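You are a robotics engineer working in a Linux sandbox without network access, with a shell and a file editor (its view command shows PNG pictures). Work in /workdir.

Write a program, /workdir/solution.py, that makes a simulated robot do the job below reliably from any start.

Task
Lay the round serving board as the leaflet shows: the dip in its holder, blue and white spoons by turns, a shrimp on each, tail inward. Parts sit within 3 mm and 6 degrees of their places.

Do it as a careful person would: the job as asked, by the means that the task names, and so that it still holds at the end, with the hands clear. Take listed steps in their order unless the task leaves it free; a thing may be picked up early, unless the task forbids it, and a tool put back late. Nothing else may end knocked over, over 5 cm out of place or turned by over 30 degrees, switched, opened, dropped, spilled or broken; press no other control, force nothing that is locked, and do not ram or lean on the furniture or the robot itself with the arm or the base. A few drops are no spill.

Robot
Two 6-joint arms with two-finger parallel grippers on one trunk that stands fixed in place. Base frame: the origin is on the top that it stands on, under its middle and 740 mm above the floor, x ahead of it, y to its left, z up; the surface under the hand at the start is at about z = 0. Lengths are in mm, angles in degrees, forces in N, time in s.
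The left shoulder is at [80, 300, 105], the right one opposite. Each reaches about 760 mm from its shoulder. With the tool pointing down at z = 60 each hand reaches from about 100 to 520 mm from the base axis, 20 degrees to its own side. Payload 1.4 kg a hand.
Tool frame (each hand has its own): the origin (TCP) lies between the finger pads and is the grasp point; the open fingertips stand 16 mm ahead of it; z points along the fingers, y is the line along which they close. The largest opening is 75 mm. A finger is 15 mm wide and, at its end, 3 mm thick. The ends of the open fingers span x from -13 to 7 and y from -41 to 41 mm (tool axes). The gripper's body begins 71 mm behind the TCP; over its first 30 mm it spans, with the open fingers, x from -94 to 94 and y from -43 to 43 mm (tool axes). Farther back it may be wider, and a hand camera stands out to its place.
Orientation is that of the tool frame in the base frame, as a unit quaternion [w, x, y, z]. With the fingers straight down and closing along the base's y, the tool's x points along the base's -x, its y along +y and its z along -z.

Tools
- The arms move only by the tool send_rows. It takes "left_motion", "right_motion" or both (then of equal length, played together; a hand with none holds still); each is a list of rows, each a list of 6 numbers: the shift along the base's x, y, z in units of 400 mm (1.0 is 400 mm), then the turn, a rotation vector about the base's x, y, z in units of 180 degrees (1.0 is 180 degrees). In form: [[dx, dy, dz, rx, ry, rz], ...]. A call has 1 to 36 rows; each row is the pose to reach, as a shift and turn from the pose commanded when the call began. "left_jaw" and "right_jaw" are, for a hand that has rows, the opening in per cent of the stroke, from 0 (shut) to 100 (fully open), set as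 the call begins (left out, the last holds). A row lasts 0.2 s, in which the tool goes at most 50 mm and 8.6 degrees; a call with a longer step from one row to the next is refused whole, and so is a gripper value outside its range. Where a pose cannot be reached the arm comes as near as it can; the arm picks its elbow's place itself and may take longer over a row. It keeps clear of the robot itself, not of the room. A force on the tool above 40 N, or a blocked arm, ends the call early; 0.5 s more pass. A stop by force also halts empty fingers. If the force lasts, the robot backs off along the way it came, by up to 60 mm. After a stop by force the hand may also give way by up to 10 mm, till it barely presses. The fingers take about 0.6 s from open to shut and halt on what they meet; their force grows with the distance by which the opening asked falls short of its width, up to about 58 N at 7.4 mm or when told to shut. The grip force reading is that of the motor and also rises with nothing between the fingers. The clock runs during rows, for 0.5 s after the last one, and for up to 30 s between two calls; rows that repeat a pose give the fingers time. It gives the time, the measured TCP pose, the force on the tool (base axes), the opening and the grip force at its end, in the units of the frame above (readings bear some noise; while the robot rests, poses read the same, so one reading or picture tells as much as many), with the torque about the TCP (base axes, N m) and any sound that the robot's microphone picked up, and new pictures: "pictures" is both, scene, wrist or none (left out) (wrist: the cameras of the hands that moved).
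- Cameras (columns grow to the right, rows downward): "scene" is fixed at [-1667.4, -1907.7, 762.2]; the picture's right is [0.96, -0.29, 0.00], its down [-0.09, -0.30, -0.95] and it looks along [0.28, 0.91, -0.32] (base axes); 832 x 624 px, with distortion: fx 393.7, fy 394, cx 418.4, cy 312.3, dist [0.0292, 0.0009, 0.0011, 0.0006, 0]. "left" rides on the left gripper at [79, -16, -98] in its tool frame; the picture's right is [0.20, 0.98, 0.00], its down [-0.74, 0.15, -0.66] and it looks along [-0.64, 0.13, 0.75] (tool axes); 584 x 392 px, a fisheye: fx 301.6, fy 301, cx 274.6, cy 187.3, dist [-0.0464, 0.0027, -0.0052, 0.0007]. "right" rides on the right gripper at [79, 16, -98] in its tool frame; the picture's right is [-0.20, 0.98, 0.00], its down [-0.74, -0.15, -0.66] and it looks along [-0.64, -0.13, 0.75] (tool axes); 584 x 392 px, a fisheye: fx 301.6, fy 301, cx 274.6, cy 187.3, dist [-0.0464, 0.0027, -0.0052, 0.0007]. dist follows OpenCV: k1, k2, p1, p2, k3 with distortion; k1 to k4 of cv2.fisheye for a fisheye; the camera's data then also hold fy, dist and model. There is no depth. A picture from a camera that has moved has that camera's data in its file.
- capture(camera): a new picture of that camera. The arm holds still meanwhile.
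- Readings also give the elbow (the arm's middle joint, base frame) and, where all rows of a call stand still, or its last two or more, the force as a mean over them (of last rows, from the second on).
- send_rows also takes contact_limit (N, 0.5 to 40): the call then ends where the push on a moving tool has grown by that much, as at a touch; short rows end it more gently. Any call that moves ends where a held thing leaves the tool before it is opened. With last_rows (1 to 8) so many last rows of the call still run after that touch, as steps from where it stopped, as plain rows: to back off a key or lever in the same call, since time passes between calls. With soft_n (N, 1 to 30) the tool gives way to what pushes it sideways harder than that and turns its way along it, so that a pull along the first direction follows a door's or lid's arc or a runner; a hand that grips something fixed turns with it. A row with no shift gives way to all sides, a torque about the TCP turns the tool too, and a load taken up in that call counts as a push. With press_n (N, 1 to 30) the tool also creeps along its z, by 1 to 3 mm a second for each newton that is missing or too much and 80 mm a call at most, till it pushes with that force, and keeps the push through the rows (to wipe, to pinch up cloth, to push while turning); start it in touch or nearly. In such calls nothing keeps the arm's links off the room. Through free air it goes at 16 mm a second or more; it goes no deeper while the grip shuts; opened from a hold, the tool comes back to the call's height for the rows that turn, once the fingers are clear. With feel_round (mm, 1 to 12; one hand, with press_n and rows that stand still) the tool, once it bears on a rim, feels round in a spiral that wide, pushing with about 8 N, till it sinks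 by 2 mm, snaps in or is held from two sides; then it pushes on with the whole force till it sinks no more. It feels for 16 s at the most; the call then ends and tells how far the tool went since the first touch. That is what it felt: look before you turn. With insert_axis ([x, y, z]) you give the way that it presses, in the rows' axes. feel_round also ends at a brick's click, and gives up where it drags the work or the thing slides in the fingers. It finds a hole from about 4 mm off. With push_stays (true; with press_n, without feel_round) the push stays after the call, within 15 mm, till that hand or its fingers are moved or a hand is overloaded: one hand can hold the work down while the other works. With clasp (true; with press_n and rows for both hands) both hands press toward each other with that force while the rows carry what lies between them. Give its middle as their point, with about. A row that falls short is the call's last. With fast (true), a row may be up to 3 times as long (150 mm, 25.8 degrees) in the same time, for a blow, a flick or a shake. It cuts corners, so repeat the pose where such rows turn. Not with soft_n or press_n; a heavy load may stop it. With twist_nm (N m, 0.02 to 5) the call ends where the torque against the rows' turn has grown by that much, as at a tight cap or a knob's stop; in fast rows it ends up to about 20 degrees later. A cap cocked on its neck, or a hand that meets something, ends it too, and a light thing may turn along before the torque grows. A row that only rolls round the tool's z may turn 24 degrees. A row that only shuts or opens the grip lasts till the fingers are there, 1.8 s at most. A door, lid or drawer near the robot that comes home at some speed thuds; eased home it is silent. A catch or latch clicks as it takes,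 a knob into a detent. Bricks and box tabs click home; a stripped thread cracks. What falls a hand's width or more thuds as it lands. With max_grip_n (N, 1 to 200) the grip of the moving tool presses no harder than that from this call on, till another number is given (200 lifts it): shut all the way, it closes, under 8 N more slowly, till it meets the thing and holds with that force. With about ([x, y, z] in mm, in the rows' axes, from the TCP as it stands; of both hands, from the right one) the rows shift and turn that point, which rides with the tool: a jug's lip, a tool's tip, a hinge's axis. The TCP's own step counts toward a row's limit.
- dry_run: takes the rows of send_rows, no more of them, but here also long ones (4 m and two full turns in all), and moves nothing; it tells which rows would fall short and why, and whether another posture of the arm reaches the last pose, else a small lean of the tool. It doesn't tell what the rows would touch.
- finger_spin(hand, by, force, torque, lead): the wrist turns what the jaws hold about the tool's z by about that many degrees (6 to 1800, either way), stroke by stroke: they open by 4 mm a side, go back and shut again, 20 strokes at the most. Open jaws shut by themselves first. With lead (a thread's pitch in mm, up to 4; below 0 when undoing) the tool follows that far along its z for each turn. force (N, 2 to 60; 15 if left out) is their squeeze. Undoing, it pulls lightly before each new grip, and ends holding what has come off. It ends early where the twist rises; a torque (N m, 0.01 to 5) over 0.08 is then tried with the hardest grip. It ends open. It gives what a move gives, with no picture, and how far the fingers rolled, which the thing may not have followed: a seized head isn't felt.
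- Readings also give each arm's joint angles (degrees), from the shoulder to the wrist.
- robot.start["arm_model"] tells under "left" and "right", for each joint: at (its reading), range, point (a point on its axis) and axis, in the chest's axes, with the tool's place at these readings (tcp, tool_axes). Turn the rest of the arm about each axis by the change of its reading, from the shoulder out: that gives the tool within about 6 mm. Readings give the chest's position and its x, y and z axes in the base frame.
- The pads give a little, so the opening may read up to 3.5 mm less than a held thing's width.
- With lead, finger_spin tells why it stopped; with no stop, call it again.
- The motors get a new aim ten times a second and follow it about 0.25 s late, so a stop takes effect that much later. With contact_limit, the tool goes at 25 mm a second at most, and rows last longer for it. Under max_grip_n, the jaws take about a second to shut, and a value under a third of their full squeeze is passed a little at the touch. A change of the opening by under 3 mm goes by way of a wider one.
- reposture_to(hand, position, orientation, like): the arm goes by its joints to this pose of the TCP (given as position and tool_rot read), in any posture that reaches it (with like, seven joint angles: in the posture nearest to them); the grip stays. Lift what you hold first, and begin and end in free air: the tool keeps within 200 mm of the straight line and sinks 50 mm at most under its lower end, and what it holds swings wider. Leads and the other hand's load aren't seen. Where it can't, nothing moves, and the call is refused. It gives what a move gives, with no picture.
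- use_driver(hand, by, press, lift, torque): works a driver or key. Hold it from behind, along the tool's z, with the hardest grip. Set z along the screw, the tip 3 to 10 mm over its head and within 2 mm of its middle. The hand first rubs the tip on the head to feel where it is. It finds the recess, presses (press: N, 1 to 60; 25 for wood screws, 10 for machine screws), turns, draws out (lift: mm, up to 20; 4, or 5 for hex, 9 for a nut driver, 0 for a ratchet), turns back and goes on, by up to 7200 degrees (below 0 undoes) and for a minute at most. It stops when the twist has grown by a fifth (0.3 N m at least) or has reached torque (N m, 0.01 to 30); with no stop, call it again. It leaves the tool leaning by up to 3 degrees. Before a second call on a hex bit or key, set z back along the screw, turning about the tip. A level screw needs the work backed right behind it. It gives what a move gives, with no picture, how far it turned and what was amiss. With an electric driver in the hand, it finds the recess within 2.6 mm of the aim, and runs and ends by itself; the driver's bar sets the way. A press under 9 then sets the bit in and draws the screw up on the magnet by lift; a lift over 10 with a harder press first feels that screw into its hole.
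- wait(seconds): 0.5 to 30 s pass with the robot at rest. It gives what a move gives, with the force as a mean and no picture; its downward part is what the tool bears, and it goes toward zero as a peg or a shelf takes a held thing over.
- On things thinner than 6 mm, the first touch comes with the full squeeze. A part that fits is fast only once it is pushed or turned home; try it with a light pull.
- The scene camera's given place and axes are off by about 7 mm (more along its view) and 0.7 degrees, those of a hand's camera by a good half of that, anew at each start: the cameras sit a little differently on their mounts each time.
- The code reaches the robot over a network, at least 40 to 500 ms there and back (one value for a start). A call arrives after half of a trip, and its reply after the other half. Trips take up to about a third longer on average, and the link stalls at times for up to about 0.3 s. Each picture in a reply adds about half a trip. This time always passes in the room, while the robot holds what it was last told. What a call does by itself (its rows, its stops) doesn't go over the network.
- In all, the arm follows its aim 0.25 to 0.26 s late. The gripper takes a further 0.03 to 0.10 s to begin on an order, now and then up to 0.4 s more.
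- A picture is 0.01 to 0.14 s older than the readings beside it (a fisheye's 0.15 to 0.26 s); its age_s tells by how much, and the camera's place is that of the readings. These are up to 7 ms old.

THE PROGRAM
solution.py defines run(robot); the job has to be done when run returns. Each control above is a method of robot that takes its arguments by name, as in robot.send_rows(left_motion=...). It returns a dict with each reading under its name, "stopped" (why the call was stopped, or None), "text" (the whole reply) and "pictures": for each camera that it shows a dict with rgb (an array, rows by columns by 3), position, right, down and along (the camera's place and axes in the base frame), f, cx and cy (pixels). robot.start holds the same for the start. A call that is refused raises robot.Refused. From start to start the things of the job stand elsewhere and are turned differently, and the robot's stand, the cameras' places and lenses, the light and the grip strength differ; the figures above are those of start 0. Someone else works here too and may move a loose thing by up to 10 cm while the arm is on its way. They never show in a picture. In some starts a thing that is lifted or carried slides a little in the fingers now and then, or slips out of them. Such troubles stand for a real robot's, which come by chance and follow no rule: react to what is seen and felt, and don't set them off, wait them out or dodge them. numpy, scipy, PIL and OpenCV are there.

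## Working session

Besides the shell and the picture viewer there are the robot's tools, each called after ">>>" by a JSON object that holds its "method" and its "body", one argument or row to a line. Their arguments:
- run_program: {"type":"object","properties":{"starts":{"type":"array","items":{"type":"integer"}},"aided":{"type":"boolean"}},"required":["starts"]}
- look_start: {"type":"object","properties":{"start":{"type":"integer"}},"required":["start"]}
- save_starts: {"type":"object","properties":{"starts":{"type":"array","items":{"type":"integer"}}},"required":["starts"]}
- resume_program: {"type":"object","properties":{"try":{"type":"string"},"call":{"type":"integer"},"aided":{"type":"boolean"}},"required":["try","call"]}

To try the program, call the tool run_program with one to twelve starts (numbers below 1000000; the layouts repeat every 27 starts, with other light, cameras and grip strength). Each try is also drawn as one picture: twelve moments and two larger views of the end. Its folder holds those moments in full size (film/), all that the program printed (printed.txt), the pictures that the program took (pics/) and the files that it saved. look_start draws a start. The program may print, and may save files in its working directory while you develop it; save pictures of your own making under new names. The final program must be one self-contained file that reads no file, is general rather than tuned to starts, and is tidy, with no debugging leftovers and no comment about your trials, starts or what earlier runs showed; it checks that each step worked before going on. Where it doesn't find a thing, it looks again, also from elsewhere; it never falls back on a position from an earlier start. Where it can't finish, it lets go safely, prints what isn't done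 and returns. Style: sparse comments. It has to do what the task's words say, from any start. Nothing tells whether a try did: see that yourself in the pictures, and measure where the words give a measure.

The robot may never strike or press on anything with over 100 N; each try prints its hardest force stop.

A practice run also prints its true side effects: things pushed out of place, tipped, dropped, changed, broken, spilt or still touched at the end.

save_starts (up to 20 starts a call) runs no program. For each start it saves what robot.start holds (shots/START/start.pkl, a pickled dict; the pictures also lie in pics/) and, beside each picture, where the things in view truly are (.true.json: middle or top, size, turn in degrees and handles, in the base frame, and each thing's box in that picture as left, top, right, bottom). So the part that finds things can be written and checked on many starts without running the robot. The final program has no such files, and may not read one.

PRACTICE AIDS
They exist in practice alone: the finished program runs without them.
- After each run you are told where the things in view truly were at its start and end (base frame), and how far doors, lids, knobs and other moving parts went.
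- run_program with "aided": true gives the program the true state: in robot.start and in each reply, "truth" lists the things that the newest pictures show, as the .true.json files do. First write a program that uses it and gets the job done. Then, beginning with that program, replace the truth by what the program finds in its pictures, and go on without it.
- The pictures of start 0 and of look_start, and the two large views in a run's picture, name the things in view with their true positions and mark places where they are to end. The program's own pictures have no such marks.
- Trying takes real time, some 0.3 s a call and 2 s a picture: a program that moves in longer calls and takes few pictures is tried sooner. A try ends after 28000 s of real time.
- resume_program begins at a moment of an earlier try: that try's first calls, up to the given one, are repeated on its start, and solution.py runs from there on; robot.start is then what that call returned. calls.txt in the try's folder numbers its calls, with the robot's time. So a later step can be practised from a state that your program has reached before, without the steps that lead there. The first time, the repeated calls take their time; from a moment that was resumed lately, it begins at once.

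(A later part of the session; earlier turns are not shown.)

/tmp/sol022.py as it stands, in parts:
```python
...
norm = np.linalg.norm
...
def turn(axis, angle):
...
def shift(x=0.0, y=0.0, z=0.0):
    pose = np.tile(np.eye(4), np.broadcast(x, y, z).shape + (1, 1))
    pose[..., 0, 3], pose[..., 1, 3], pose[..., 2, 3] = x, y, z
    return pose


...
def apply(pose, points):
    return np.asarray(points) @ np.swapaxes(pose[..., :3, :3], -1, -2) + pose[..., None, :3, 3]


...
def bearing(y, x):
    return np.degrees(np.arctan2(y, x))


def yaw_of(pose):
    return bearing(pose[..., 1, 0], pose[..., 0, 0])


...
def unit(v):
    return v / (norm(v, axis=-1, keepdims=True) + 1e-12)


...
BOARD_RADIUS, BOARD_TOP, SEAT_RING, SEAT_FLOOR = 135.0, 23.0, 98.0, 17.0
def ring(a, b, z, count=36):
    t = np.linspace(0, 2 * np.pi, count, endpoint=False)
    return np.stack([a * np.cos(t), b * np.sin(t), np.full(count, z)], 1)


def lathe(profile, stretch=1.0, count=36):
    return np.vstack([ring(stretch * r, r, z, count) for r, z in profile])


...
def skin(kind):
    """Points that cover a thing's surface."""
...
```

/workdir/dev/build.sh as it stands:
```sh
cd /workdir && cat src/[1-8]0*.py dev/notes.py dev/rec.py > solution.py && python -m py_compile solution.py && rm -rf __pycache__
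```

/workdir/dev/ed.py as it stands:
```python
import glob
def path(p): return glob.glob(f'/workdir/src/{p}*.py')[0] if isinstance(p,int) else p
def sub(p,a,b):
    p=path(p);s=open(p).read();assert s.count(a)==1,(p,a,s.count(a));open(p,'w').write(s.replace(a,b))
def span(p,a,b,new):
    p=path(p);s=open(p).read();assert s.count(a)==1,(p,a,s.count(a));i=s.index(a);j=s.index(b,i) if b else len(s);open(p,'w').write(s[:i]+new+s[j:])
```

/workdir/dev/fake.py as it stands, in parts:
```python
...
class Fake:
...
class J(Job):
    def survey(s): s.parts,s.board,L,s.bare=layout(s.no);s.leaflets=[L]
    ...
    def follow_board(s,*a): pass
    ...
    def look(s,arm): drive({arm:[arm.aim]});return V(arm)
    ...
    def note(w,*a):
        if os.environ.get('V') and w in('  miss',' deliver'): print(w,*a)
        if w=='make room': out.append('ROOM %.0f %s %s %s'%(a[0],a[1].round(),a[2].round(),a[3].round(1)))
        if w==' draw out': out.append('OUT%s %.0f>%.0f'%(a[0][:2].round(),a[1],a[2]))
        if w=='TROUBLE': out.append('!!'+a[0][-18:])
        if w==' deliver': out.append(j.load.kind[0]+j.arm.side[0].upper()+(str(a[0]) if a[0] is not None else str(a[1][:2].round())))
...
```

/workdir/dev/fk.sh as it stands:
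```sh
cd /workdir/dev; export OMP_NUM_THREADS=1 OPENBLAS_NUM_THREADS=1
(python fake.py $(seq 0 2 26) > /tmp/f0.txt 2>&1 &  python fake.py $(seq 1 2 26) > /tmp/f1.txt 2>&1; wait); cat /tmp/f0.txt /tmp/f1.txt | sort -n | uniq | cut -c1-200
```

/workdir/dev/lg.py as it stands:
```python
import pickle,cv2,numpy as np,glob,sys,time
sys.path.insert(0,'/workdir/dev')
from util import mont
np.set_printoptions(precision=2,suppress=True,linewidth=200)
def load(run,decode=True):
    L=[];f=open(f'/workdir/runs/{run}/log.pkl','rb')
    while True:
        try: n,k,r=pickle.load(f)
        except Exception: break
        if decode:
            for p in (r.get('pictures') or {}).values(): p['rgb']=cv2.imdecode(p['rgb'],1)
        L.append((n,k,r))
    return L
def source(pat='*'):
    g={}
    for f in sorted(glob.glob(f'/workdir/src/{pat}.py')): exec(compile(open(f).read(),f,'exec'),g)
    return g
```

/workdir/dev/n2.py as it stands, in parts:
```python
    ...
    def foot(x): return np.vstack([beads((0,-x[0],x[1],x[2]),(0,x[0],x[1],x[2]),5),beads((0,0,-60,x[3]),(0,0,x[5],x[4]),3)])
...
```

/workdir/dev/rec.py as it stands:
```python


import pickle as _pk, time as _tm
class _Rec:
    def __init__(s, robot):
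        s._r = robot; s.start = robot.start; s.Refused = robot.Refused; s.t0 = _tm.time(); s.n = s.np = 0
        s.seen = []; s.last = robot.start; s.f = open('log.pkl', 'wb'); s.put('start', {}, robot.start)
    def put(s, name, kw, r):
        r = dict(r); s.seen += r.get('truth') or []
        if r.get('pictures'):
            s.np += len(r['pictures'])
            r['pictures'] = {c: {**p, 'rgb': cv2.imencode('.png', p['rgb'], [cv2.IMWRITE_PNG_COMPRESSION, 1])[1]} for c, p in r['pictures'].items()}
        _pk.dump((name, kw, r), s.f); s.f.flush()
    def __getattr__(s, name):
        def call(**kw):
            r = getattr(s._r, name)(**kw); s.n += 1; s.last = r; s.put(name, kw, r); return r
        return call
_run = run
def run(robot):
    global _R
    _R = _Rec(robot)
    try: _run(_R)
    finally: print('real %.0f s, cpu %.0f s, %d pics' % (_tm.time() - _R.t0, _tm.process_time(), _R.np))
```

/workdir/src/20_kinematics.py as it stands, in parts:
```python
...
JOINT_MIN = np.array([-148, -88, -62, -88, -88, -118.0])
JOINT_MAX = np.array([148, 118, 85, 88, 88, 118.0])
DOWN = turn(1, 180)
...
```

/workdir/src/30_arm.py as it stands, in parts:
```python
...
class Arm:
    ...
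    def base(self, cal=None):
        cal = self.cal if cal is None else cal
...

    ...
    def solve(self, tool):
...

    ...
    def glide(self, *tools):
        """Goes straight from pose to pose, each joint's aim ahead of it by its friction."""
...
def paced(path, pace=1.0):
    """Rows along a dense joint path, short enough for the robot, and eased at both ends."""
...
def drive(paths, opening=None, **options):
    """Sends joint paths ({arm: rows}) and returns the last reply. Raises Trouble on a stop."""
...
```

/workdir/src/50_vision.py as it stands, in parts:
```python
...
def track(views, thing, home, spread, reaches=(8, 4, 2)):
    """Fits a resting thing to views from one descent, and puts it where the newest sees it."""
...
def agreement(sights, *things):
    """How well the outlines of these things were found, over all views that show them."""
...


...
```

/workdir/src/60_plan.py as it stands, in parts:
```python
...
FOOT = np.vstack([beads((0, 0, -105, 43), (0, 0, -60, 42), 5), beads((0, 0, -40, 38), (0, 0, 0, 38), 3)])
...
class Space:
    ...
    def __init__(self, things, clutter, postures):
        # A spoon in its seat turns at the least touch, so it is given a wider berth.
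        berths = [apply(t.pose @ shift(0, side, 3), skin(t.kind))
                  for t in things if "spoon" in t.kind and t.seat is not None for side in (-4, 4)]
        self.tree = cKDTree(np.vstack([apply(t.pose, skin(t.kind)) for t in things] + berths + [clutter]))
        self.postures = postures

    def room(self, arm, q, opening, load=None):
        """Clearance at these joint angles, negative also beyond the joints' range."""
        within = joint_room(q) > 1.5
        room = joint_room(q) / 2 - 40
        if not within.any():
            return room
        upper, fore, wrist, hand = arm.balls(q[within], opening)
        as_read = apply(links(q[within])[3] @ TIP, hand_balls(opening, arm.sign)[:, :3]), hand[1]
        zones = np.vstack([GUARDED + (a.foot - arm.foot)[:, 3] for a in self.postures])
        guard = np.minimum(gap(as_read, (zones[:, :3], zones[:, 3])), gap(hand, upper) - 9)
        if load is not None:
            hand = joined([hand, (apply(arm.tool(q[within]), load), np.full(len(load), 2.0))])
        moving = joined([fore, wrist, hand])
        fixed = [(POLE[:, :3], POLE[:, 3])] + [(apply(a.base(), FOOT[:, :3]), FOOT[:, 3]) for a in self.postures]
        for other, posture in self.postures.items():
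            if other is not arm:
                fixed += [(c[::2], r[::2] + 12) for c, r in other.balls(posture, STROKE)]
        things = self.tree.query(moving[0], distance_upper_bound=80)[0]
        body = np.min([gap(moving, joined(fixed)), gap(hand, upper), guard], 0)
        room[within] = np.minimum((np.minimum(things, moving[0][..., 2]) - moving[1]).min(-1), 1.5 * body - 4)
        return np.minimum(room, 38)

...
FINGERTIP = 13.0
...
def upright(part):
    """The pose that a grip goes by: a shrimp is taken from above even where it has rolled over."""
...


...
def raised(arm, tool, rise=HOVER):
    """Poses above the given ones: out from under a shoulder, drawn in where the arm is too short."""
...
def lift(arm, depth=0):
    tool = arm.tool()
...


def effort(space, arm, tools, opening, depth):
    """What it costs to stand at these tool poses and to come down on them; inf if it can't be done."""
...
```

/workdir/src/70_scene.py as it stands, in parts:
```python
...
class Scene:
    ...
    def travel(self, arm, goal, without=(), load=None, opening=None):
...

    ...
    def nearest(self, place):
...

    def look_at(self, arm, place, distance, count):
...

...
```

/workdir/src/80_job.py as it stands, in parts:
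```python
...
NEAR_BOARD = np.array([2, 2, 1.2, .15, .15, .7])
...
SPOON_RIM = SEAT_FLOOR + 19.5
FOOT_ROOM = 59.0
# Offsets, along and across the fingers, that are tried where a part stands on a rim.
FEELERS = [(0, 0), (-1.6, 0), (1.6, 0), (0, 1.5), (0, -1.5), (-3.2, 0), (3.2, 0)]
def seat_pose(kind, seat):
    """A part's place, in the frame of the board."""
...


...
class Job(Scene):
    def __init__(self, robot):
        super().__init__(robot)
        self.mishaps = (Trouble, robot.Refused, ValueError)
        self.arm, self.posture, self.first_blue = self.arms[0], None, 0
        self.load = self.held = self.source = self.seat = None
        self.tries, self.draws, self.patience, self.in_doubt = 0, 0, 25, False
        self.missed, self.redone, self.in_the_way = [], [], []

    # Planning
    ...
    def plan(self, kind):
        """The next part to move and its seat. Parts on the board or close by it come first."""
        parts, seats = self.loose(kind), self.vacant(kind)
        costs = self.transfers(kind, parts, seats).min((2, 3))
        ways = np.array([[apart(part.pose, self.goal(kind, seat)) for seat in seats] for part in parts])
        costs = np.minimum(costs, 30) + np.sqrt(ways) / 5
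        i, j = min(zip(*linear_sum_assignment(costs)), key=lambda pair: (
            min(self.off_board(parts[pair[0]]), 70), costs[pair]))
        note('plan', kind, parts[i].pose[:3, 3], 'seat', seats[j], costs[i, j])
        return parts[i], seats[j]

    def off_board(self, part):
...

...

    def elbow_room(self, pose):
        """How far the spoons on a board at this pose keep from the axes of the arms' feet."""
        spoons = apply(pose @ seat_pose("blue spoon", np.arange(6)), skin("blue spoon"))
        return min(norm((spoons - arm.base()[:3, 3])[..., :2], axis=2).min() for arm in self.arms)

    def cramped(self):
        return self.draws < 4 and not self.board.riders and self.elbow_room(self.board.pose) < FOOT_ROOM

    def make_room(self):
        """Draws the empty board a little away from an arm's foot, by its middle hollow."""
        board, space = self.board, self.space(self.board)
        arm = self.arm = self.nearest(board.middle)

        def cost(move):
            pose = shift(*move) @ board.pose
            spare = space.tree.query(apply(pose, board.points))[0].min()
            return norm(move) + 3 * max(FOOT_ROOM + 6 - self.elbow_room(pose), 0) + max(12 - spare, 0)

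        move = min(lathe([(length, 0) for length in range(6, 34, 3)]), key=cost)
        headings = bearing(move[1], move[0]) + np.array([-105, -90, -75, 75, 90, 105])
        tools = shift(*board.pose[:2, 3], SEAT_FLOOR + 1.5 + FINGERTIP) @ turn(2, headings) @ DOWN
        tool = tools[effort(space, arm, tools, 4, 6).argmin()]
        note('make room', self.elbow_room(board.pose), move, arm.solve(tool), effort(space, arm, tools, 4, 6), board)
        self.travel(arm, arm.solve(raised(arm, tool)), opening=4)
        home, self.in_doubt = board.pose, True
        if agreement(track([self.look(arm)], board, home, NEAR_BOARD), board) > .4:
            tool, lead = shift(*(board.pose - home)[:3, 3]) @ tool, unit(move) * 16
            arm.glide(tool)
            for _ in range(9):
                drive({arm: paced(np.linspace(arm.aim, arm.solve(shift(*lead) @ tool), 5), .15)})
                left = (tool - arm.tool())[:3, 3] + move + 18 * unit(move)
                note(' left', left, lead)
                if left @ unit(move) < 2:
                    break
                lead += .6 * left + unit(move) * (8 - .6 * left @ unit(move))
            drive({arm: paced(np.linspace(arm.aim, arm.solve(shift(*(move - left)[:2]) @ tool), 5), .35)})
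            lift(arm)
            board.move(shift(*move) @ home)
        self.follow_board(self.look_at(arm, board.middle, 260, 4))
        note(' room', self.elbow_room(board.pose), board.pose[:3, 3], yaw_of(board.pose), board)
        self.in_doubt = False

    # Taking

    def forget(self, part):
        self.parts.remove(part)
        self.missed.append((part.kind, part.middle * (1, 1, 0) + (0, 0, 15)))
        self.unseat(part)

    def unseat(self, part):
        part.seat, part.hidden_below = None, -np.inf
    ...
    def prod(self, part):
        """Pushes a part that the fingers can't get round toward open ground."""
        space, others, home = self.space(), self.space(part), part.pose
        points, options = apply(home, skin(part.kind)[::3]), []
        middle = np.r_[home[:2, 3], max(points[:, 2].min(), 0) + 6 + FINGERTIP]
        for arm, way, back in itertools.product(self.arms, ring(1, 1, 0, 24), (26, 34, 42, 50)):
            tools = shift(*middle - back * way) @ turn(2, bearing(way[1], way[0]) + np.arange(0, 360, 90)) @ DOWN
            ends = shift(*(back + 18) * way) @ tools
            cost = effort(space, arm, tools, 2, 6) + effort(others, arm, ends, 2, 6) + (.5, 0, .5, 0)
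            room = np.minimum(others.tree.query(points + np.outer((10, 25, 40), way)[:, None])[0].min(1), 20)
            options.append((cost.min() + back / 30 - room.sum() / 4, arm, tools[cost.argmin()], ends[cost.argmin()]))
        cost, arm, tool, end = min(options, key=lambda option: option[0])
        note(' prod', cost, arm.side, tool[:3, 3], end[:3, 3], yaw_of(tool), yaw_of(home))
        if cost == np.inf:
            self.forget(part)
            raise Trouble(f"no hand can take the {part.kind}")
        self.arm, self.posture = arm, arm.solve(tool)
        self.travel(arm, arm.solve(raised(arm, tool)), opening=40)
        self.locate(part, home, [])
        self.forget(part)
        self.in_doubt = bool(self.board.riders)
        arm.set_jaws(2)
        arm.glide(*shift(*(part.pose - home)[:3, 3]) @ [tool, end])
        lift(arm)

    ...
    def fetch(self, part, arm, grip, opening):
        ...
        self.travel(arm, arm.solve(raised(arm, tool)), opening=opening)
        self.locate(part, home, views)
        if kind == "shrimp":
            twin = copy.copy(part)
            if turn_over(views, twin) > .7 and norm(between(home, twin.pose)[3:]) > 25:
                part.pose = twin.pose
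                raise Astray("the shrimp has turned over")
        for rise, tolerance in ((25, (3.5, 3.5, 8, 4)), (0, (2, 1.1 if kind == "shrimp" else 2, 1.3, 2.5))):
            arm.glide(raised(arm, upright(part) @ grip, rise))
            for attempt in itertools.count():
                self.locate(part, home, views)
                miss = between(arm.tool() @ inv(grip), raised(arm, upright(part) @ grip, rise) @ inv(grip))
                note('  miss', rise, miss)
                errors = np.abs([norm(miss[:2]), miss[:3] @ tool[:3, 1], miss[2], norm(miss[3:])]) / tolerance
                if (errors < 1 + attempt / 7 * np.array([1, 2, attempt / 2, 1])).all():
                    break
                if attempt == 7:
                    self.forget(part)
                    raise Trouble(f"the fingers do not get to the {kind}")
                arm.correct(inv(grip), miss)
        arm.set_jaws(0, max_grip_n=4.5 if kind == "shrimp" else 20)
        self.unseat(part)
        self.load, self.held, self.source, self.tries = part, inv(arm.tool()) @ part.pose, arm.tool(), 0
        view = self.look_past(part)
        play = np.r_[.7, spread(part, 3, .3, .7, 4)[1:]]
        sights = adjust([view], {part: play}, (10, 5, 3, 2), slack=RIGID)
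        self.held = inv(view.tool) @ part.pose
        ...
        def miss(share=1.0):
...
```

```bash
cd /workdir/dev && cp -r ../src ../old/src_028 && cat > a.py <<'EOF'
from ed import *
sub(80,"FOOT_ROOM = 59.0\n","FOOT_ROOM, LONGEST_DRAW = 61.0, 41.0\n")
sub(80,"        self.missed, self.redone, self.in_the_way = [], [], []\n","        self.missed, self.redone, self.in_the_way, self.drawn = [], [], [], np.zeros(3)\n")
span(80,"    def elbow_room(self, pose):","    # Taking",'''    def elbow_room(self, pose):
        """How far the spoons on a board at this pose keep from the arms' feet and foot plates."""
        spoons = apply(pose @ seat_pose("blue spoon", np.arange(6)), skin("blue spoon")).reshape(-1, 1, 3)
        x, y, _ = abs(spoons - [arm.foot[:3, 3] for arm in self.arms]).T
        return min(np.hypot(x, y).min(), np.hypot(x, np.maximum(y - 72, 0)).min() + 9)

    def cramped(self):
        movable = self.draws < 4 and norm(self.drawn) < LONGEST_DRAW - 7 and not self.board.riders
        return movable and self.elbow_room(self.board.pose) < FOOT_ROOM

    def make_room(self):
        """Draws the empty board a little away from an arm's foot, by its middle hollow."""
        board, space = self.board, self.space(self.board)
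        arm = self.arm = self.nearest(board.middle)

        def cost(move):
            pose = shift(*move) @ board.pose
            spare = space.tree.query(apply(pose, board.points))[0].min()
            lack = 3 * max(FOOT_ROOM + 6 - self.elbow_room(pose), 0) + max(12 - spare, 0)
            return norm(self.drawn + move) > LONGEST_DRAW, norm(move) + lack

        move = min(lathe([(length, 0) for length in range(7, 41, 3)]), key=cost)
        headings = bearing(move[1], move[0]) + np.array([-105, -90, -75, 75, 90, 105])
        tools = shift(*board.pose[:2, 3], SEAT_FLOOR + 1.5 + FINGERTIP) @ turn(2, headings) @ DOWN
        tool = tools[effort(space, arm, tools, 4, 6).argmin()]
        note('make room', self.elbow_room(board.pose), move, arm.solve(tool), effort(space, arm, tools, 4, 6), board)
        self.travel(arm, arm.solve(raised(arm, tool)), opening=4)
        home, self.in_doubt = board.pose, True
        if agreement(track([self.look(arm)], board, home, NEAR_BOARD), board) > .4:
            tool, way = shift(*(board.pose - home)[:3, 3]) @ tool, unit(move)
            arm.glide(tool)
            for _ in range(22):
                gone = (arm.tool() - tool)[:3, 3] @ way
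                left = norm(move) + HOLLOW_PLAY - gone
                note(' left', left, (arm.tool() - tool)[:3, 3], arm.aim - arm.q)
                if left < 2 or abs(arm.aim - arm.q).max() > 16:
                    break
                # The joints yield under the pull, so their aims run on by what they lack.
                lack = arm.solve(shift(*way * (gone + min(left, 9))) @ tool) - arm.q
                drive({arm: paced(np.linspace(arm.aim, np.clip(arm.aim + .8 * lack, JOINT_MIN, JOINT_MAX), 5), .15)})
            move = way * max(gone - HOLLOW_PLAY, 0)
            self.drawn += move
            drive({arm: paced(np.linspace(arm.aim, arm.solve(shift(*move) @ tool), 5), .35)})
            lift(arm)
            board.move(shift(*move) @ home)
        self.follow_board(self.look_at(arm, board.middle, 260, 4))
        note(' room', self.elbow_room(board.pose), (board.pose - home)[:3, 3], self.drawn, yaw_of(board.pose), board)
        self.in_doubt = False

''')
sub(80,"FOOT_ROOM, LONGEST_DRAW = 61.0, 41.0\n","FOOT_ROOM, LONGEST_DRAW, HOLLOW_PLAY = 61.0, 41.0, 18.0\n")
sub(60,"(apply(a.base(), FOOT[:, :3]), FOOT[:, 3])","(apply(a.foot, FOOT[:, :3]), FOOT[:, 3])")
EOF
python a.py; cat fake.py | head -80; grep -h "left\|room" ../runs/028_start72/notes.txt | head -30 | cut -c1-220
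```

```text
from lg import *
G=source('[1-8]0*');globals().update(G)
import os,json,v2,traceback
v2.Thing=Thing
class Fake:
    class Refused(Exception): pass
    def __init__(s,start):
        s.start=start;s.q={};s.m={};s.w={'left':75,'right':75};s.t=0;s.n=0
    def send_rows(s,pictures='none',**k):
        r={'text':'','stopped':None,'pictures':s.start['pictures']};s.n+=1
        for side,sg in(('left',1),('right',-1)):
            if side+'_motion' not in k: continue
            P=last=links(s.q[side])[3]
            for x in k[side+'_motion']:
                T=nudge(P,np.array(x)*np.repeat([400,180],3));d=between(last,T);last=T
                assert norm(d[:3])<50 and norm(d[3:])<8.6,d
                m=s.m.get(side,s.q[side]);A=joints_for(T)-m;f=FRICTION+np.eye(6)[1]*.6*np.sin(np.radians(max(m[1],-20)));s.m[side]=m+A-np.clip(A,-f,f)*.9
            s.t+=.5+.2*len(k[side+'_motion'])
            q=s.q[side]=joints_for(T);assert joint_room(q)>-3,q;q=s.m[side]
            if side+'_jaw' in k: s.w[side]=k[side+'_jaw']*.75 or WIDTH[s.job.kind]+8*s.job.askew
            r[side+'_joint angles']=[-sg*q[0],q[1],0,q[2]+90,q[3],sg*q[4]+90,-sg*q[5]];r[side+'_position']=T[:3,3]+[60,300*sg,105];r[side+'_gripper_width']=s.w[side]
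        return r
def layout(s):
    T=json.load(open(glob.glob(f'/workdir/shots/{s}/pics/*left*.true.json')[0]))['things']
    if s<12: T=T+[t for n,k,r in load('011_start%d'%(27+s),False) for t in r['truth']]
    o=v2.truth_things(T);B=[t for t in o if t.kind=='board'][0];o.remove(B)
    lf=[t for t in T if 'leaf' in t['name'] and abs(t['centre'][1]-B.pose[1,3])<150]
    L=Thing('leaflet',shift(*lf[0]['centre'][:2])@turn(2,lf[0]['yaw']+90)@shift(-90) if lf else shift(510,B.pose[1,3]-30*(s==26)))
    bare=np.ones(TABLE.shape[:2]);bare[TABLE[...,0]<40]=0
    d=cKDTree(np.vstack([apply(t.pose,skin(t.kind)) for t in o+[B,L]])[:,:2]).query(TABLE[...,:2],distance_upper_bound=10)[0];bare[d<8]=0
    for t in T:
        if 'tray' in t['name']:
            p=apply(inv(shift(*t['centre'])@turn(2,t['yaw'])),TABLE.reshape(-1,3)).reshape(TABLE.shape);bare[(abs(p[...,:2])<np.array(t['size'][:2])/2).all(-1)]=0
    return o,B,L,bare
class V:
    def __init__(s,arm): s.tool=arm.tool()
    def sights(s,*a): return []
    free=None
    def hide(s,*a): pass
    def clearness(s,*a): return 1
    def update(s): pass
G['turn_over']=lambda *a:0;G['adjust']=lambda *a,**k:[];G['track']=lambda v,t,h,*a:t.move(h) or [];G['agreement']=lambda *a:1
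class J(Job):
    def survey(s): s.parts,s.board,L,s.bare=layout(s.no);s.leaflets=[L]
    def search(s,*a): pass
    def follow_board(s,*a): pass
    def vacant(s,k): return Job.vacant(s,k) if any(p.seat is None for p in s.of(k)) else []
    def look(s,arm): drive({arm:[arm.aim]});return V(arm)
    def fetch(s,part,arm,grip,opening):
        s.kind=part.kind;s.askew=part.kind not in ROUND and abs(wrap(yaw_of(grip),180))>10;Job.fetch(s,part,arm,grip,opening)
if __name__=='__main__':
  for no in [int(x) for x in sys.argv[1:]]:
    r=Fake(pickle.load(open(f'/workdir/shots/{no}/start.pkl','rb')));j=r.job=J(r);j.no=no;out=[]
    for a in j.arms: a.q=a.aim=r.q[a.side]=parked(a)
    def note(w,*a):
        if os.environ.get('V') and w in('  miss',' deliver'): print(w,*a)
        if w=='make room': out.append('ROOM %.0f %s %s %s'%(a[0],a[1].round(),a[2].round(),a[3].round(1)))
        if w==' draw out': out.append('OUT%s %.0f>%.0f'%(a[0][:2].round(),a[1],a[2]))
        if w=='TROUBLE': out.append('!!'+a[0][-18:])
        if w==' deliver': out.append(j.load.kind[0]+j.arm.side[0].upper()+(str(a[0]) if a[0] is not None else str(a[1][:2].round())))
    G['note']=note;t=time.time()
    try: j.work();j.finish()
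    except Trouble: pass
    except Exception: traceback.print_exc(limit=-2)
    print(no,*out,'robot %.0f s, cpu %.0f'%(r.t,time.time()-t),flush=True)
[51 163s] left [ 0.2  0.2  0.1  0.9 -0.5  0.6  0.   0.1 -0.1 -0.   0.1  0.1 -2.9 -1.  -3.3  0.2 -0.9 -0.2 -0.3  1.  -0.3 -0. ]
[51 163s]  fetch left [ -0.   0. -32.] [-55.2  58.3 -47.6  47.   -9.1  13.3]
[74 229s]  fetch left [-0.  0. -0.] [89.7 21.3 11.6 55.9  1.4 90.7]
[109 332s]  fetch left [-0.  0. -0.] [ 44.4  12.   24.7  52.8   1.  -24.2]
[128 372s] make room 36.13 [ 15. -26.   0.] [ -4.3  -1.3  37.2  53.7   0.3 -19.7] [inf inf inf 0.4 0.4 0.4] est-true [-6.6 -0.7 -1.1] yaw 0.3 tilt 0.1/0 z [0.0, 23.0]
[132 382s]  left [ 20.6 -30.9   0.1] [  8.  -13.9   0. ]
[133 383s]  left [ 17.2 -27.4  -0.3] [ 13.2 -20.1   0.1]
[134 385s]  left [ 16.5 -26.6  -0.7] [ 17.8 -26.6  -0.1]
[135 386s]  left [ 16.4 -25.7  -0.7] [ 22.4 -33.3  -0.6]
[136 388s]  left [ 15.8 -25.   -1. ] [ 27.1 -39.8  -1. ]
[137 389s]  left [ 15.6 -21.8  -1.4] [ 31.7 -46.4  -1.6]
[138 390s]  left [ 14.7 -19.4  -2. ] [ 37.1 -52.5  -2.4]
[139 392s]  left [ 13.5 -15.8  -2.8] [ 42.7 -58.5  -3.6]
[140 393s]  left [ 12.2 -13.2  -3. ] [ 48.7 -64.3  -5.3]
[151 422s]  room 41.95 [262.1 263.5  -0. ] 61.87 est-true [-3.7  5.8 -1.1] yaw -0.1 tilt 0.0/0 z [0.0, 23.0]
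[151 422s] make room 41.95 [ 12.  -20.8   0. ] [ -5.8  -0.6  36.5  53.7   0.3 -21.2] [inf inf 1.2 0.4 0.4 0.4] est-true [-3.7  5.8 -1.1] yaw -0.1 tilt 0.0/0 z [0.0, 23.0]
[155 435s]  left [ 16.  -26.    0.1] [  8.  -13.9   0. ]
[156 437s]  left [ 13.5 -22.9  -0.7] [ 12.5 -20.5   0.1]
[157 438s]  left [ 13.1 -21.9  -0.7] [ 16.6 -27.4  -0.3]
[158 439s]  left [ 13.  -21.2  -0.8] [ 20.8 -34.2  -0.7]
[159 441s]  left [ 12.7 -19.3  -1. ] [ 25.1 -40.9  -1.2]
[160 442s]  left [ 12.4 -17.   -1.6] [ 29.8 -47.4  -1.8]
[161 444s]  left [ 11.9 -13.8  -2.4] [ 35.  -53.7  -2.7]
[162 445s]  left [ 11.1 -10.5  -3.2] [ 40.7 -59.6  -4.1]
[163 446s]  left [10.5 -9.1 -2.9] [ 47.  -65.3  -6.1]
[174 476s]  room 46.6 [264.1 258.2   0. ] -58.45 est-true [-2.9 -6.3 -1.1] yaw 0.5 tilt 0.1/0 z [0.0, 23.0]
[174 476s] make room 46.6 [ 11.6 -13.8   0. ] [ -5.3  -0.8  36.7  53.7   0.3 -30.7] [inf inf 0.5 0.4 0.4 0.4] est-true [-2.9 -6.3 -1.1] yaw 0.5 tilt 0.1/0 z [0.0, 23.0]
[178 486s]  left [ 16.6 -18.9  -0.2] [ 10.3 -12.3   0. ]
[179 487s]  left [ 13.2 -15.4  -0.3] [ 15.7 -18.2  -0.1]
[180 489s]  left [ 12.7 -14.7  -0.5] [ 20.9 -24.2  -0.3]
```

```bash
cd /workdir/dev && cat > a.py <<'EOF'
from ed import *
sub(60,'''        self.tree = cKDTree(np.vstack([apply(t.pose, skin(t.kind)) for t in things] + berths + [clutter]))
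''','''        berths += [apply(t.pose, ring(138.5, 138.5, BOARD_TOP - 1, 300)) for t in things if t.kind == "board"]
        self.tree = cKDTree(np.vstack([apply(t.pose, skin(t.kind)) for t in things] + berths + [clutter]))
''')
sub(80,'''                if attempt == 7:
                    self.forget(part)
''','''                blocked = attempt > 2 and miss[2] < -5
                if attempt == 7 or blocked:
                    arm.snags += [self.posture] * 2 * blocked
                    self.forget(part)
''')
sub(80,'''            min(self.off_board(parts[pair[0]]), 70), costs[pair]))''','''            min(self.off_board(parts[pair[0]]), 0 if kind == "shrimp" else 70), costs[pair]))''')
span(80,"        for arm, way, back in itertools.product(self.arms, ring(1, 1, 0, 24), (26, 34, 42, 50)):","        cost, arm, tool, end = min(options",'''        for arm, way, back, push in itertools.product(self.arms, ring(1, 1, 0, 24), (26, 34, 42, 50), (6, 18)):
            heading = shift(*middle - back * way) @ turn(2, bearing(way[1], way[0]))
            tools = (heading @ turn(1, [[0], [-30]]) @ turn(2, np.arange(0, 360, 90)) @ DOWN @ shift(z=-FINGERTIP)).reshape(-1, 4, 4)
            ends = shift(*(back + push) * way) @ tools
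            cost = effort(space, arm, tools, 2, 6) + effort(others, arm, ends, 2, 6) + np.add.outer((0, .7), (.5, 0, .5, 0)).ravel()
            passed = points + np.outer((10, push + 7, push + 22), way)[:, None]
            room = np.minimum(others.tree.query([*passed, passed[-1] + (0, 0, 25)])[0].min(1), 20)
            options.append((cost.min() + back / 30 - push / 12 - room.sum() / 4, arm, tools[cost.argmin()], ends[cost.argmin()]))
''')
sub(80,"max(points[:, 2].min(), 0) + 6 + FINGERTIP]","max(points[:, 2].min(), 0) + 6]")
EOF
python a.py; grep -n "blocked" ../src/80_job.py; cat p3.py; sh build.sh; time python fake.py 18 25 19 11
```

```text
285:                blocked = attempt > 2 and miss[2] < -5
286:                if attempt == 7 or blocked:
287:                    arm.snags += [self.posture] * 2 * blocked


class Job(Job):
    def survey(s):
        super().survey(); s.faked = set(); used = []
        for kind in ('shrimp', 'white spoon'):
            part = min(s.of(kind), key=lambda p: s.takes(p).min())
            opts = []
            for a, sg in itertools.product(range(30, 360, 60), (90, -90)):
                if a in used: continue
                R = s.board.pose @ turn(2, a); r = 135 + WIDTH[kind] / 2 + 16
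                pose = R @ shift(r, 0, REST_HEIGHT.get(kind, 0)) @ turn(2, sg)
                if s.space(s.board, part).tree.query(apply(pose, skin(kind)))[0].min() < 40: continue
                c = s.takes(part) + s.efforts(kind, pose, WIDTH[kind] + 16)
                ai, g = np.unravel_index(c.argmin(), c.shape)
                T = R @ shift(r + WIDTH[kind] / 2 + 12, 0, 7 + FINGERTIP) @ turn(2, np.array([90, -90])) @ DOWN
                e = effort(s.space(part), s.arms[ai], T, 2, 6)
                opts.append((c.min() + e.min(), a, pose, s.arms[ai], grasps(kind)[0][g], T[e.argmin()], R[:3, 0]))
            if not opts: continue
            c, a, pose, arm, grip, T, out = min(opts, key=lambda o: o[0])
            if c == np.inf: continue
            used += [a]
            try:
                s.fetch(part, arm, grip, gape(kind)); tool = pose @ inv(s.held); s.carry(tool); arm.glide(tool); part.pose = pose; s.release()
                s.travel(arm, arm.solve(raised(arm, T)), opening=2); arm.glide(T, shift(*-25 * out) @ T, T); lift(arm)
                s.forget(part); note('PROBE placed', kind, pose[:3, 3])
            except s.mishaps as t: note('PROBE', repr(t)); s.back_off()
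            s.load = None

    def fault(s, part):
        key = part.kind, part.seat
        if not s.vacant('shrimp') and key not in s.faked and (part.kind == 'shrimp' or 'spoon' in part.kind and part.seat == 1):
            s.faked.add(key); return 2
        return super().fault(part)
18 sL[326.   3.] bL[ 95. 517.] ROOM 32 [37.  0.  0.] [-18.  -5.  41.  55.  -0.  57.] [0.4 0.4 0.4 0.4 0.4 0.5] hL0 dL0 bL0 bL4 bL2 wL3 wL1 wL5 sL3 sL4 sL0 sL5 sR1 sR2 robot 716 s, cpu 50
25 ROOM 41 [28.  5.  0.] [-21.  -1.  36.  54.  -0.  44.] [0.4 0.4 0.4 0.4 0.5 inf] hL0 dL0 bL3 bL5 bL1 wL4 wL2 wL[381. 618.] wL0 sL1 sL3 sL2 sL5 sL4 sR[118.  30.] sL0 robot 741 s, cpu 60
19 bR[155. -84.] ROOM 46 [22.  0.  0.] [-21.  -2.  38.  54.  -0.  55.] [0.4 0.4 0.4 0.4 0.4 0.5] hR0 dR0 bR1 bR3 wR0 wR4 wL2 sR5 sR3 sR4 sR2 sR0 sR1 robot 605 s, cpu 42
11 ROOM 41 [28.  5.  0.] [-25.  -2.  38.  54.  -0.  41.] [0.4 0.4 0.4 0.4 0.5 inf] hR0 dR0 bR4 bR2 bR0 wR3 wR5 wR1 sR0 sR4 sR1 sR2 sR5 sR3 robot 652 s, cpu 34
real	3m6.963s
user	3m3.559s
sys	0m3.470s
```

```bash
cd /workdir/dev && cat > b.py <<'EOF'
from fake import *
for no in range(27):
    r=Fake(pickle.load(open(f'/workdir/shots/{no}/start.pkl','rb')));j=J(r);j.no=no;j.survey()
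    print(no,'%.0f'%j.elbow_room(j.board.pose),j.board.pose[:2,3].round(),end=' | ')
EOF
python b.py; sh fk.sh
```

```text
0 74 [237. -57.] | 1 99 [ 262. -100.] | 2 93 [ 317. -366.] | 3 83 [288. 236.] | 4 52 [ 264. -376.] | 5 77 [306. 225.] | 6 97 [ 327. -269.] | 7 50 [ 275. -377.] | 8 125 [ 335. -357.] | 9 92 [279. -77.] | 10 155 [292.  20.] | 11 41 [ 264. -362.] | 12 105 [260.  34.] | 13 106 [270. 128.] | 14 102 [ 319. -254.] | 15 80 [ 296. -367.] | 16 103 [313. 189.] | 17 174 [321. -66.] | 18 32 [266. 271.] | 19 46 [ 278. -343.] | 20 86 [300. 221.] | 21 113 [347. 242.] | 22 96 [ 315. -410.] | 23 90 [318. 210.] | 24 84 [303. 252.] | 25 41 [275. 249.] | 26 118 [327. 239.] |                                                                                        ~~~~~~~~~^^^^^^^^^^^^^^^^^^^^^^^^^
                 ~~~~~~~~~~~~~~~~~~~^~~~~~~~~
    arm.snags += [self.posture] * 2 * blocked
    s.kind=part.kind;s.askew=part.kind not in ROUND and abs(wrap(yaw_of(grip),180))>10;Job.fetch(s,part,arm,grip,opening)
  File "/workdir/dev/fake.py", line 50, in fetch
  File "/workdir/src/80_job.py", line 287, in fetch
0 hL0 dR0 bL4 bR0 bL2 wL3 wL5 wL1 sR5 sR0 sR1 sR3 sR4 sR2 robot 645 s, cpu 36
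Traceback (most recent call last):
TypeError: can't multiply sequence by non-int of type 'numpy.bool'
1 hL0 dR0 bR4 bL2 bR0 wL1 wL3 wL5 sR4 sR5 sR2 sR0 sR3 sR1 robot 618 s, cpu 33
2 hR0 dR0 bR2 bR0 bR4 wR5 wR3 wR1 sR0 sR2 sR3 sR4 sR5 sR1 robot 632 s, cpu 30
3 hL0 dL0 bL4 bL2 bL0 wL3 wL5 wL1 sL0 sL5 sL1 sL3 sL4 sL2 robot 606 s, cpu 58
4 sR[155. -84.] ROOM 52 [16.  3.  0.] [-28.  -1.  36.  54.  -0.  38.] [0.4 0.4 0.4 0.4 0.7 inf] hR0 dR0 bR4 bR2 bR0 wR5 wR3 wL[287. -19.] wR1 sR3 sR1 sR0 sR2 sR4 sR5 robot 698 s, cpu 63
5 hL0 dR0 bL3 bL5 bL1 wL2 wL0 wL[475. 608.] wL4 sL1 sL4 sL3 sL2 sR0 sL5 robot 675 s, cpu 47
6 hR0 dR0 bR1 bR3 bR5 wR0 wR4 wR2 sR0 sR5 sR1 sR3 sR2 sR4 robot 650 s, cpu 32
7 sR[155. -84.] ROOM 50 [16.  0.  0.] [-28.   1.  35.  54.  -0.  47.] [0.4 0.4 0.4 0.4 0.4 1.3] hR0 dR0 bR2 bR4 bR0 wR1 wR3 wR5 sR5 sR0 sR4 sR1 sR2 sR3 robot 665 s, cpu 40
8 hR0 dR0 bR4 bR0 bR2 wR5 wR3 wR1 sR1 sR3 sR0 sR2 sR5 sR4 robot 633 s, cpu 35
9 sR[ 212. -566.] hL0 dR0 bL4 bL2 bR0 wL3 wL5 wL1 sR0 sR1 sR4 sR2 sR5 sR3 robot 660 s, cpu 42
10 hL0 dR0 bL0 bL2 bL4 wL1 wL5 wL3 sR3 sR2 sR4 sR5 sR1 sR0 robot 641 s, cpu 30
11 ROOM 41 [28.  5.  0.] [-25.  -2.  38.  54.  -0.  41.] [0.4 0.4 0.4 0.4 0.5 inf] hR0 dR0 bR4 bR2 bR0 wR3 wR5 wR1 sR0 sR4 sR1 sR2 sR5 sR3 robot 644 s, cpu 35
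12 hL0 dR0 bL2 bL0 bL4 wL1 wL3 wL5 sR4 sR5 sR3 sR0 sR2 robot 588 s, cpu 30
13 hL0 dR0 bL1 bL5 bL3 wL4 wL0 wL2 sR0 sR2 sL4 sR1 sR3 robot 643 s, cpu 32
14 sR[ 188. -521.] hR0 dR0 bR2 bR4 OUT[ 0. 16.] 194>59 bL[114. -40.] bR0 wR5 wR1 wL3 sR5 sR0 sR4 sR1 sR2 sR3 robot 692 s, cpu 61
15 sR[ 249. -649.] hR0 dR0 bR3 bR5 bR1 wR2 wR0 wR4 sR5 sR0 sR4 sR3 sR2 sR1 robot 687 s, cpu 39
16 hL0 dL0 bL4 bL2 bL0 wL3 wL5 wL[181. 571.] wL1 sL1 sL3 sR0 sL2 sR5 sL4 robot 684 s, cpu 38
17 hL0 dR0 bL4 bR2 bL0 wL5 wL3 wL1 sR2 sR1 sR0 sR3 sR5 sR[ 100. -480.] sR4 robot 630 s, cpu 36
18 sL[326.   3.] bL[ 95. 517.] ROOM 32 [37.  0.  0.] [-18.  -5.  41.  55.  -0.  57.] [0.4 0.4 0.4 0.4 0.4 0.5] hL0 dL0 bL0 bL4 bL2 wL3 wL1 wL5 sL3 sL4 sL0 sL5 sR1 sR2 robot 710 s, cpu 51
19 bR[155. -84.] ROOM 46 [22.  0.  0.] [-21.  -2.  38.  54.  -0.  55.] [0.4 0.4 0.4 0.4 0.4 0.5] hR0 dR0 bR1 bR3 wR0 wR4 wL2 sR5 sR3 sR4 sR2 sR0 sR1 robot 608 s, cpu 36
20 hL0 OUT[ -0. -32.] 267>74 dR0 bL3 bL1 bL5 wL2 wL0 wL4 sL4 sL3 sL2 sL1 sR0 robot 568 s, cpu 29
21 hL0 dL0 bL0 bL2 bL[155. 516.] bL4 wL3 wL5 wL[311. 573.] wL1 sL5 sL2 sL1 sL0 sR4 robot 623 s, cpu 37
22 hR0 dR0 bR2 bR4 wR3 wR1 wR5 sR0 sR5 sR2 sR3 sR1 sR[ 192. -729.] sR4 robot 621 s, cpu 31
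23 hL0 dL0 bL2 bL4 bL0 wL3 wL1 wL5 sL4 sL1 sL3 sR5 sR0 sL2 robot 585 s, cpu 35
24 hL0 dL0 bL2 bL4 bL0 wL3 wL5 wL1 sL5 sL0 sL3 sL2 robot 540 s, cpu 31
25 ROOM 41 [28.  5.  0.] [-21.  -1.  36.  54.  -0.  44.] [0.4 0.4 0.4 0.4 0.5 inf] hL0 dL0 bL3 bL5 bL1 wL4 wL2 wL[381. 618.] wL0 sL1 sL3 sL2 sL5 sL4 sR[118.  30.] sL0 robot 743 s, cpu 53
26 hL0 dL0 bL3 bL5 bL1 wL4 wL0 wL[368. 607.] wL2 sL1 sL5 sL3 sL2 sR0 sR[  70. -128.] sL4 robot 665 s, cpu 45
```

```bash
cd /workdir/dev && grep -A1 TypeError /tmp/f?.txt | cut -c1-150; cat > a.py <<'EOF'
from ed import *
sub(80,"blocked = attempt > 2 and miss[2] < -5","blocked = bool(attempt > 2 and miss[2] < -5)")
EOF
python a.py; V=1 python fake.py 20 | tail -32 | cut -c1-200
```

```text
/tmp/f0.txt:TypeError: can't multiply sequence by non-int of type 'numpy.bool'
/tmp/f0.txt-20 hL0 OUT[ -0. -32.] 267>74 dR0 bL3 bL1 bL5 wL2 wL0 wL4 sL4 sL3 sL2 sL1 sR0 robot 568 s, cpu 29
--
/tmp/f0.txt:TypeError: can't multiply sequence by non-int of type 'numpy.bool'
/tmp/f0.txt-24 hL0 dL0 bL2 bL4 bL0 wL3 wL5 wL1 sL5 sL0 sL3 sL2 robot 540 s, cpu 31
  miss [-1.    0.09 -0.94 -0.12 -0.03  0.04]
  miss 25 [-1.1  -1.21  0.04 -0.   -0.05 -0.31]
  miss 0 [-0.88 -1.15  0.11 -0.   -0.04 -0.23]
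 deliver 1 [382.19 167.63  40.5 ] [-21.12   5.68  26.54  34.31  -5.21  10.7 ]
  miss [ 0.14  0.28 -4.93  0.05 -0.01  0.09]
  miss [ 1.19 -0.35  3.01 -0.44 -0.99  0.02]
  miss [-1.93  0.81 -3.42 -0.02  0.17  0.01]
  miss [ 2.36 -0.91  2.43 -0.5  -1.05 -0.  ]
  miss [-2.09  0.83 -2.61 -0.03  0.17  0.01]
  miss [ 1.77 -0.68  1.8  -0.42 -0.86 -0.  ]
  miss [-1.41  0.57 -1.78 -0.1  -0.01  0.  ]
  miss [ 1.15 -0.44  1.25 -0.35 -0.68 -0.  ]
  miss [-0.98  0.4  -1.21 -0.14 -0.12  0.  ]
  miss [ 0.83 -0.31  0.87 -0.31 -0.57  0.  ]
  miss 25 [-0.26  0.93  0.09  0.02 -0.01  0.18]
  miss 0 [-0.3   1.    0.09  0.02 -0.    0.18]
 deliver 0 [294.87 123.13  40.5 ] [ 60.03  44.4  -31.4   62.4    7.79 -25.52]
  miss [-0.97  0.69 -5.02 -0.05 -0.06  0.06]
  miss [ 1.22  0.38  5.97  0.85 -0.77 -0.12]
  miss [-0.18 -1.78 -7.07 -0.54  0.14 -0.1 ]
  miss [ 0.9   2.    3.94  1.03 -0.56  0.  ]
  miss [-1.1  -1.68 -3.93 -0.28  0.19 -0.01]
  miss [ 0.65  1.48  2.36  0.8  -0.44  0.04]
  miss [-0.67 -1.09 -2.2  -0.03  0.01  0.03]
  miss [ 0.45  0.9   1.44  0.61 -0.37  0.03]
  miss 25 [-1.28 -1.12  0.05 -0.02  0.01 -0.3 ]
  miss 0 [-1.28 -0.98 -0.08 -0.01  0.03 -0.24]
  miss 0 [ 1.31  0.87  0.89  0.15 -0.31  0.15]
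  miss 0 [ 0.12  1.07 -3.71  0.39  0.22  0.12]
  miss 0 [ 0.95 -2.06  6.98 -0.76 -0.44 -0.02]
  miss 0 [-1.89  2.11 -7.3   0.8   0.72  0.01]
20 hL0 OUT[ -0. -32.] 267>74 dR0 bL3 bL1 bL5 wL2 wL0 wL4 sL4 sL3 sL2 sL1 sR0 !!et to the shrimp') robot 577 s, cpu 36
```

```bash
cd /workdir/dev && cat > a.py <<'EOF'
from ed import *
sub(80,'''                blocked = bool(attempt > 2 and miss[2] < -5)
                if attempt == 7 or blocked:
                    arm.snags += [self.posture] * 2 * blocked
''','''                lowest = min(lowest, -miss[2])
                if attempt == 7 or attempt == 3 and lowest > 3 * tolerance[2] + 1:
                    arm.snags += [self.posture] * (2 if attempt == 3 else 0)
''')
sub(80,'''            arm.glide(raised(arm, upright(part) @ grip, rise))
''','''            arm.glide(raised(arm, upright(part) @ grip, rise))
            lowest = np.inf
''')
EOF
python a.py; sh build.sh; (python fake.py 20 & python fake.py 24; wait) | cut -c1-200
```

```text
20 hL0 OUT[ -0. -32.] 267>74 dR0 bL3 bL1 bL5 wL2 wL0 wL4 sL4 sL3 sL2 sL1 sR0 sL5 robot 629 s, cpu 49
24 hL0 dL0 bL2 bL4 bL0 wL3 wL5 wL1 sL5 sL0 sL3 sL2 sL1 sR[ 128. -111.] sL4 robot 669 s, cpu 56
```

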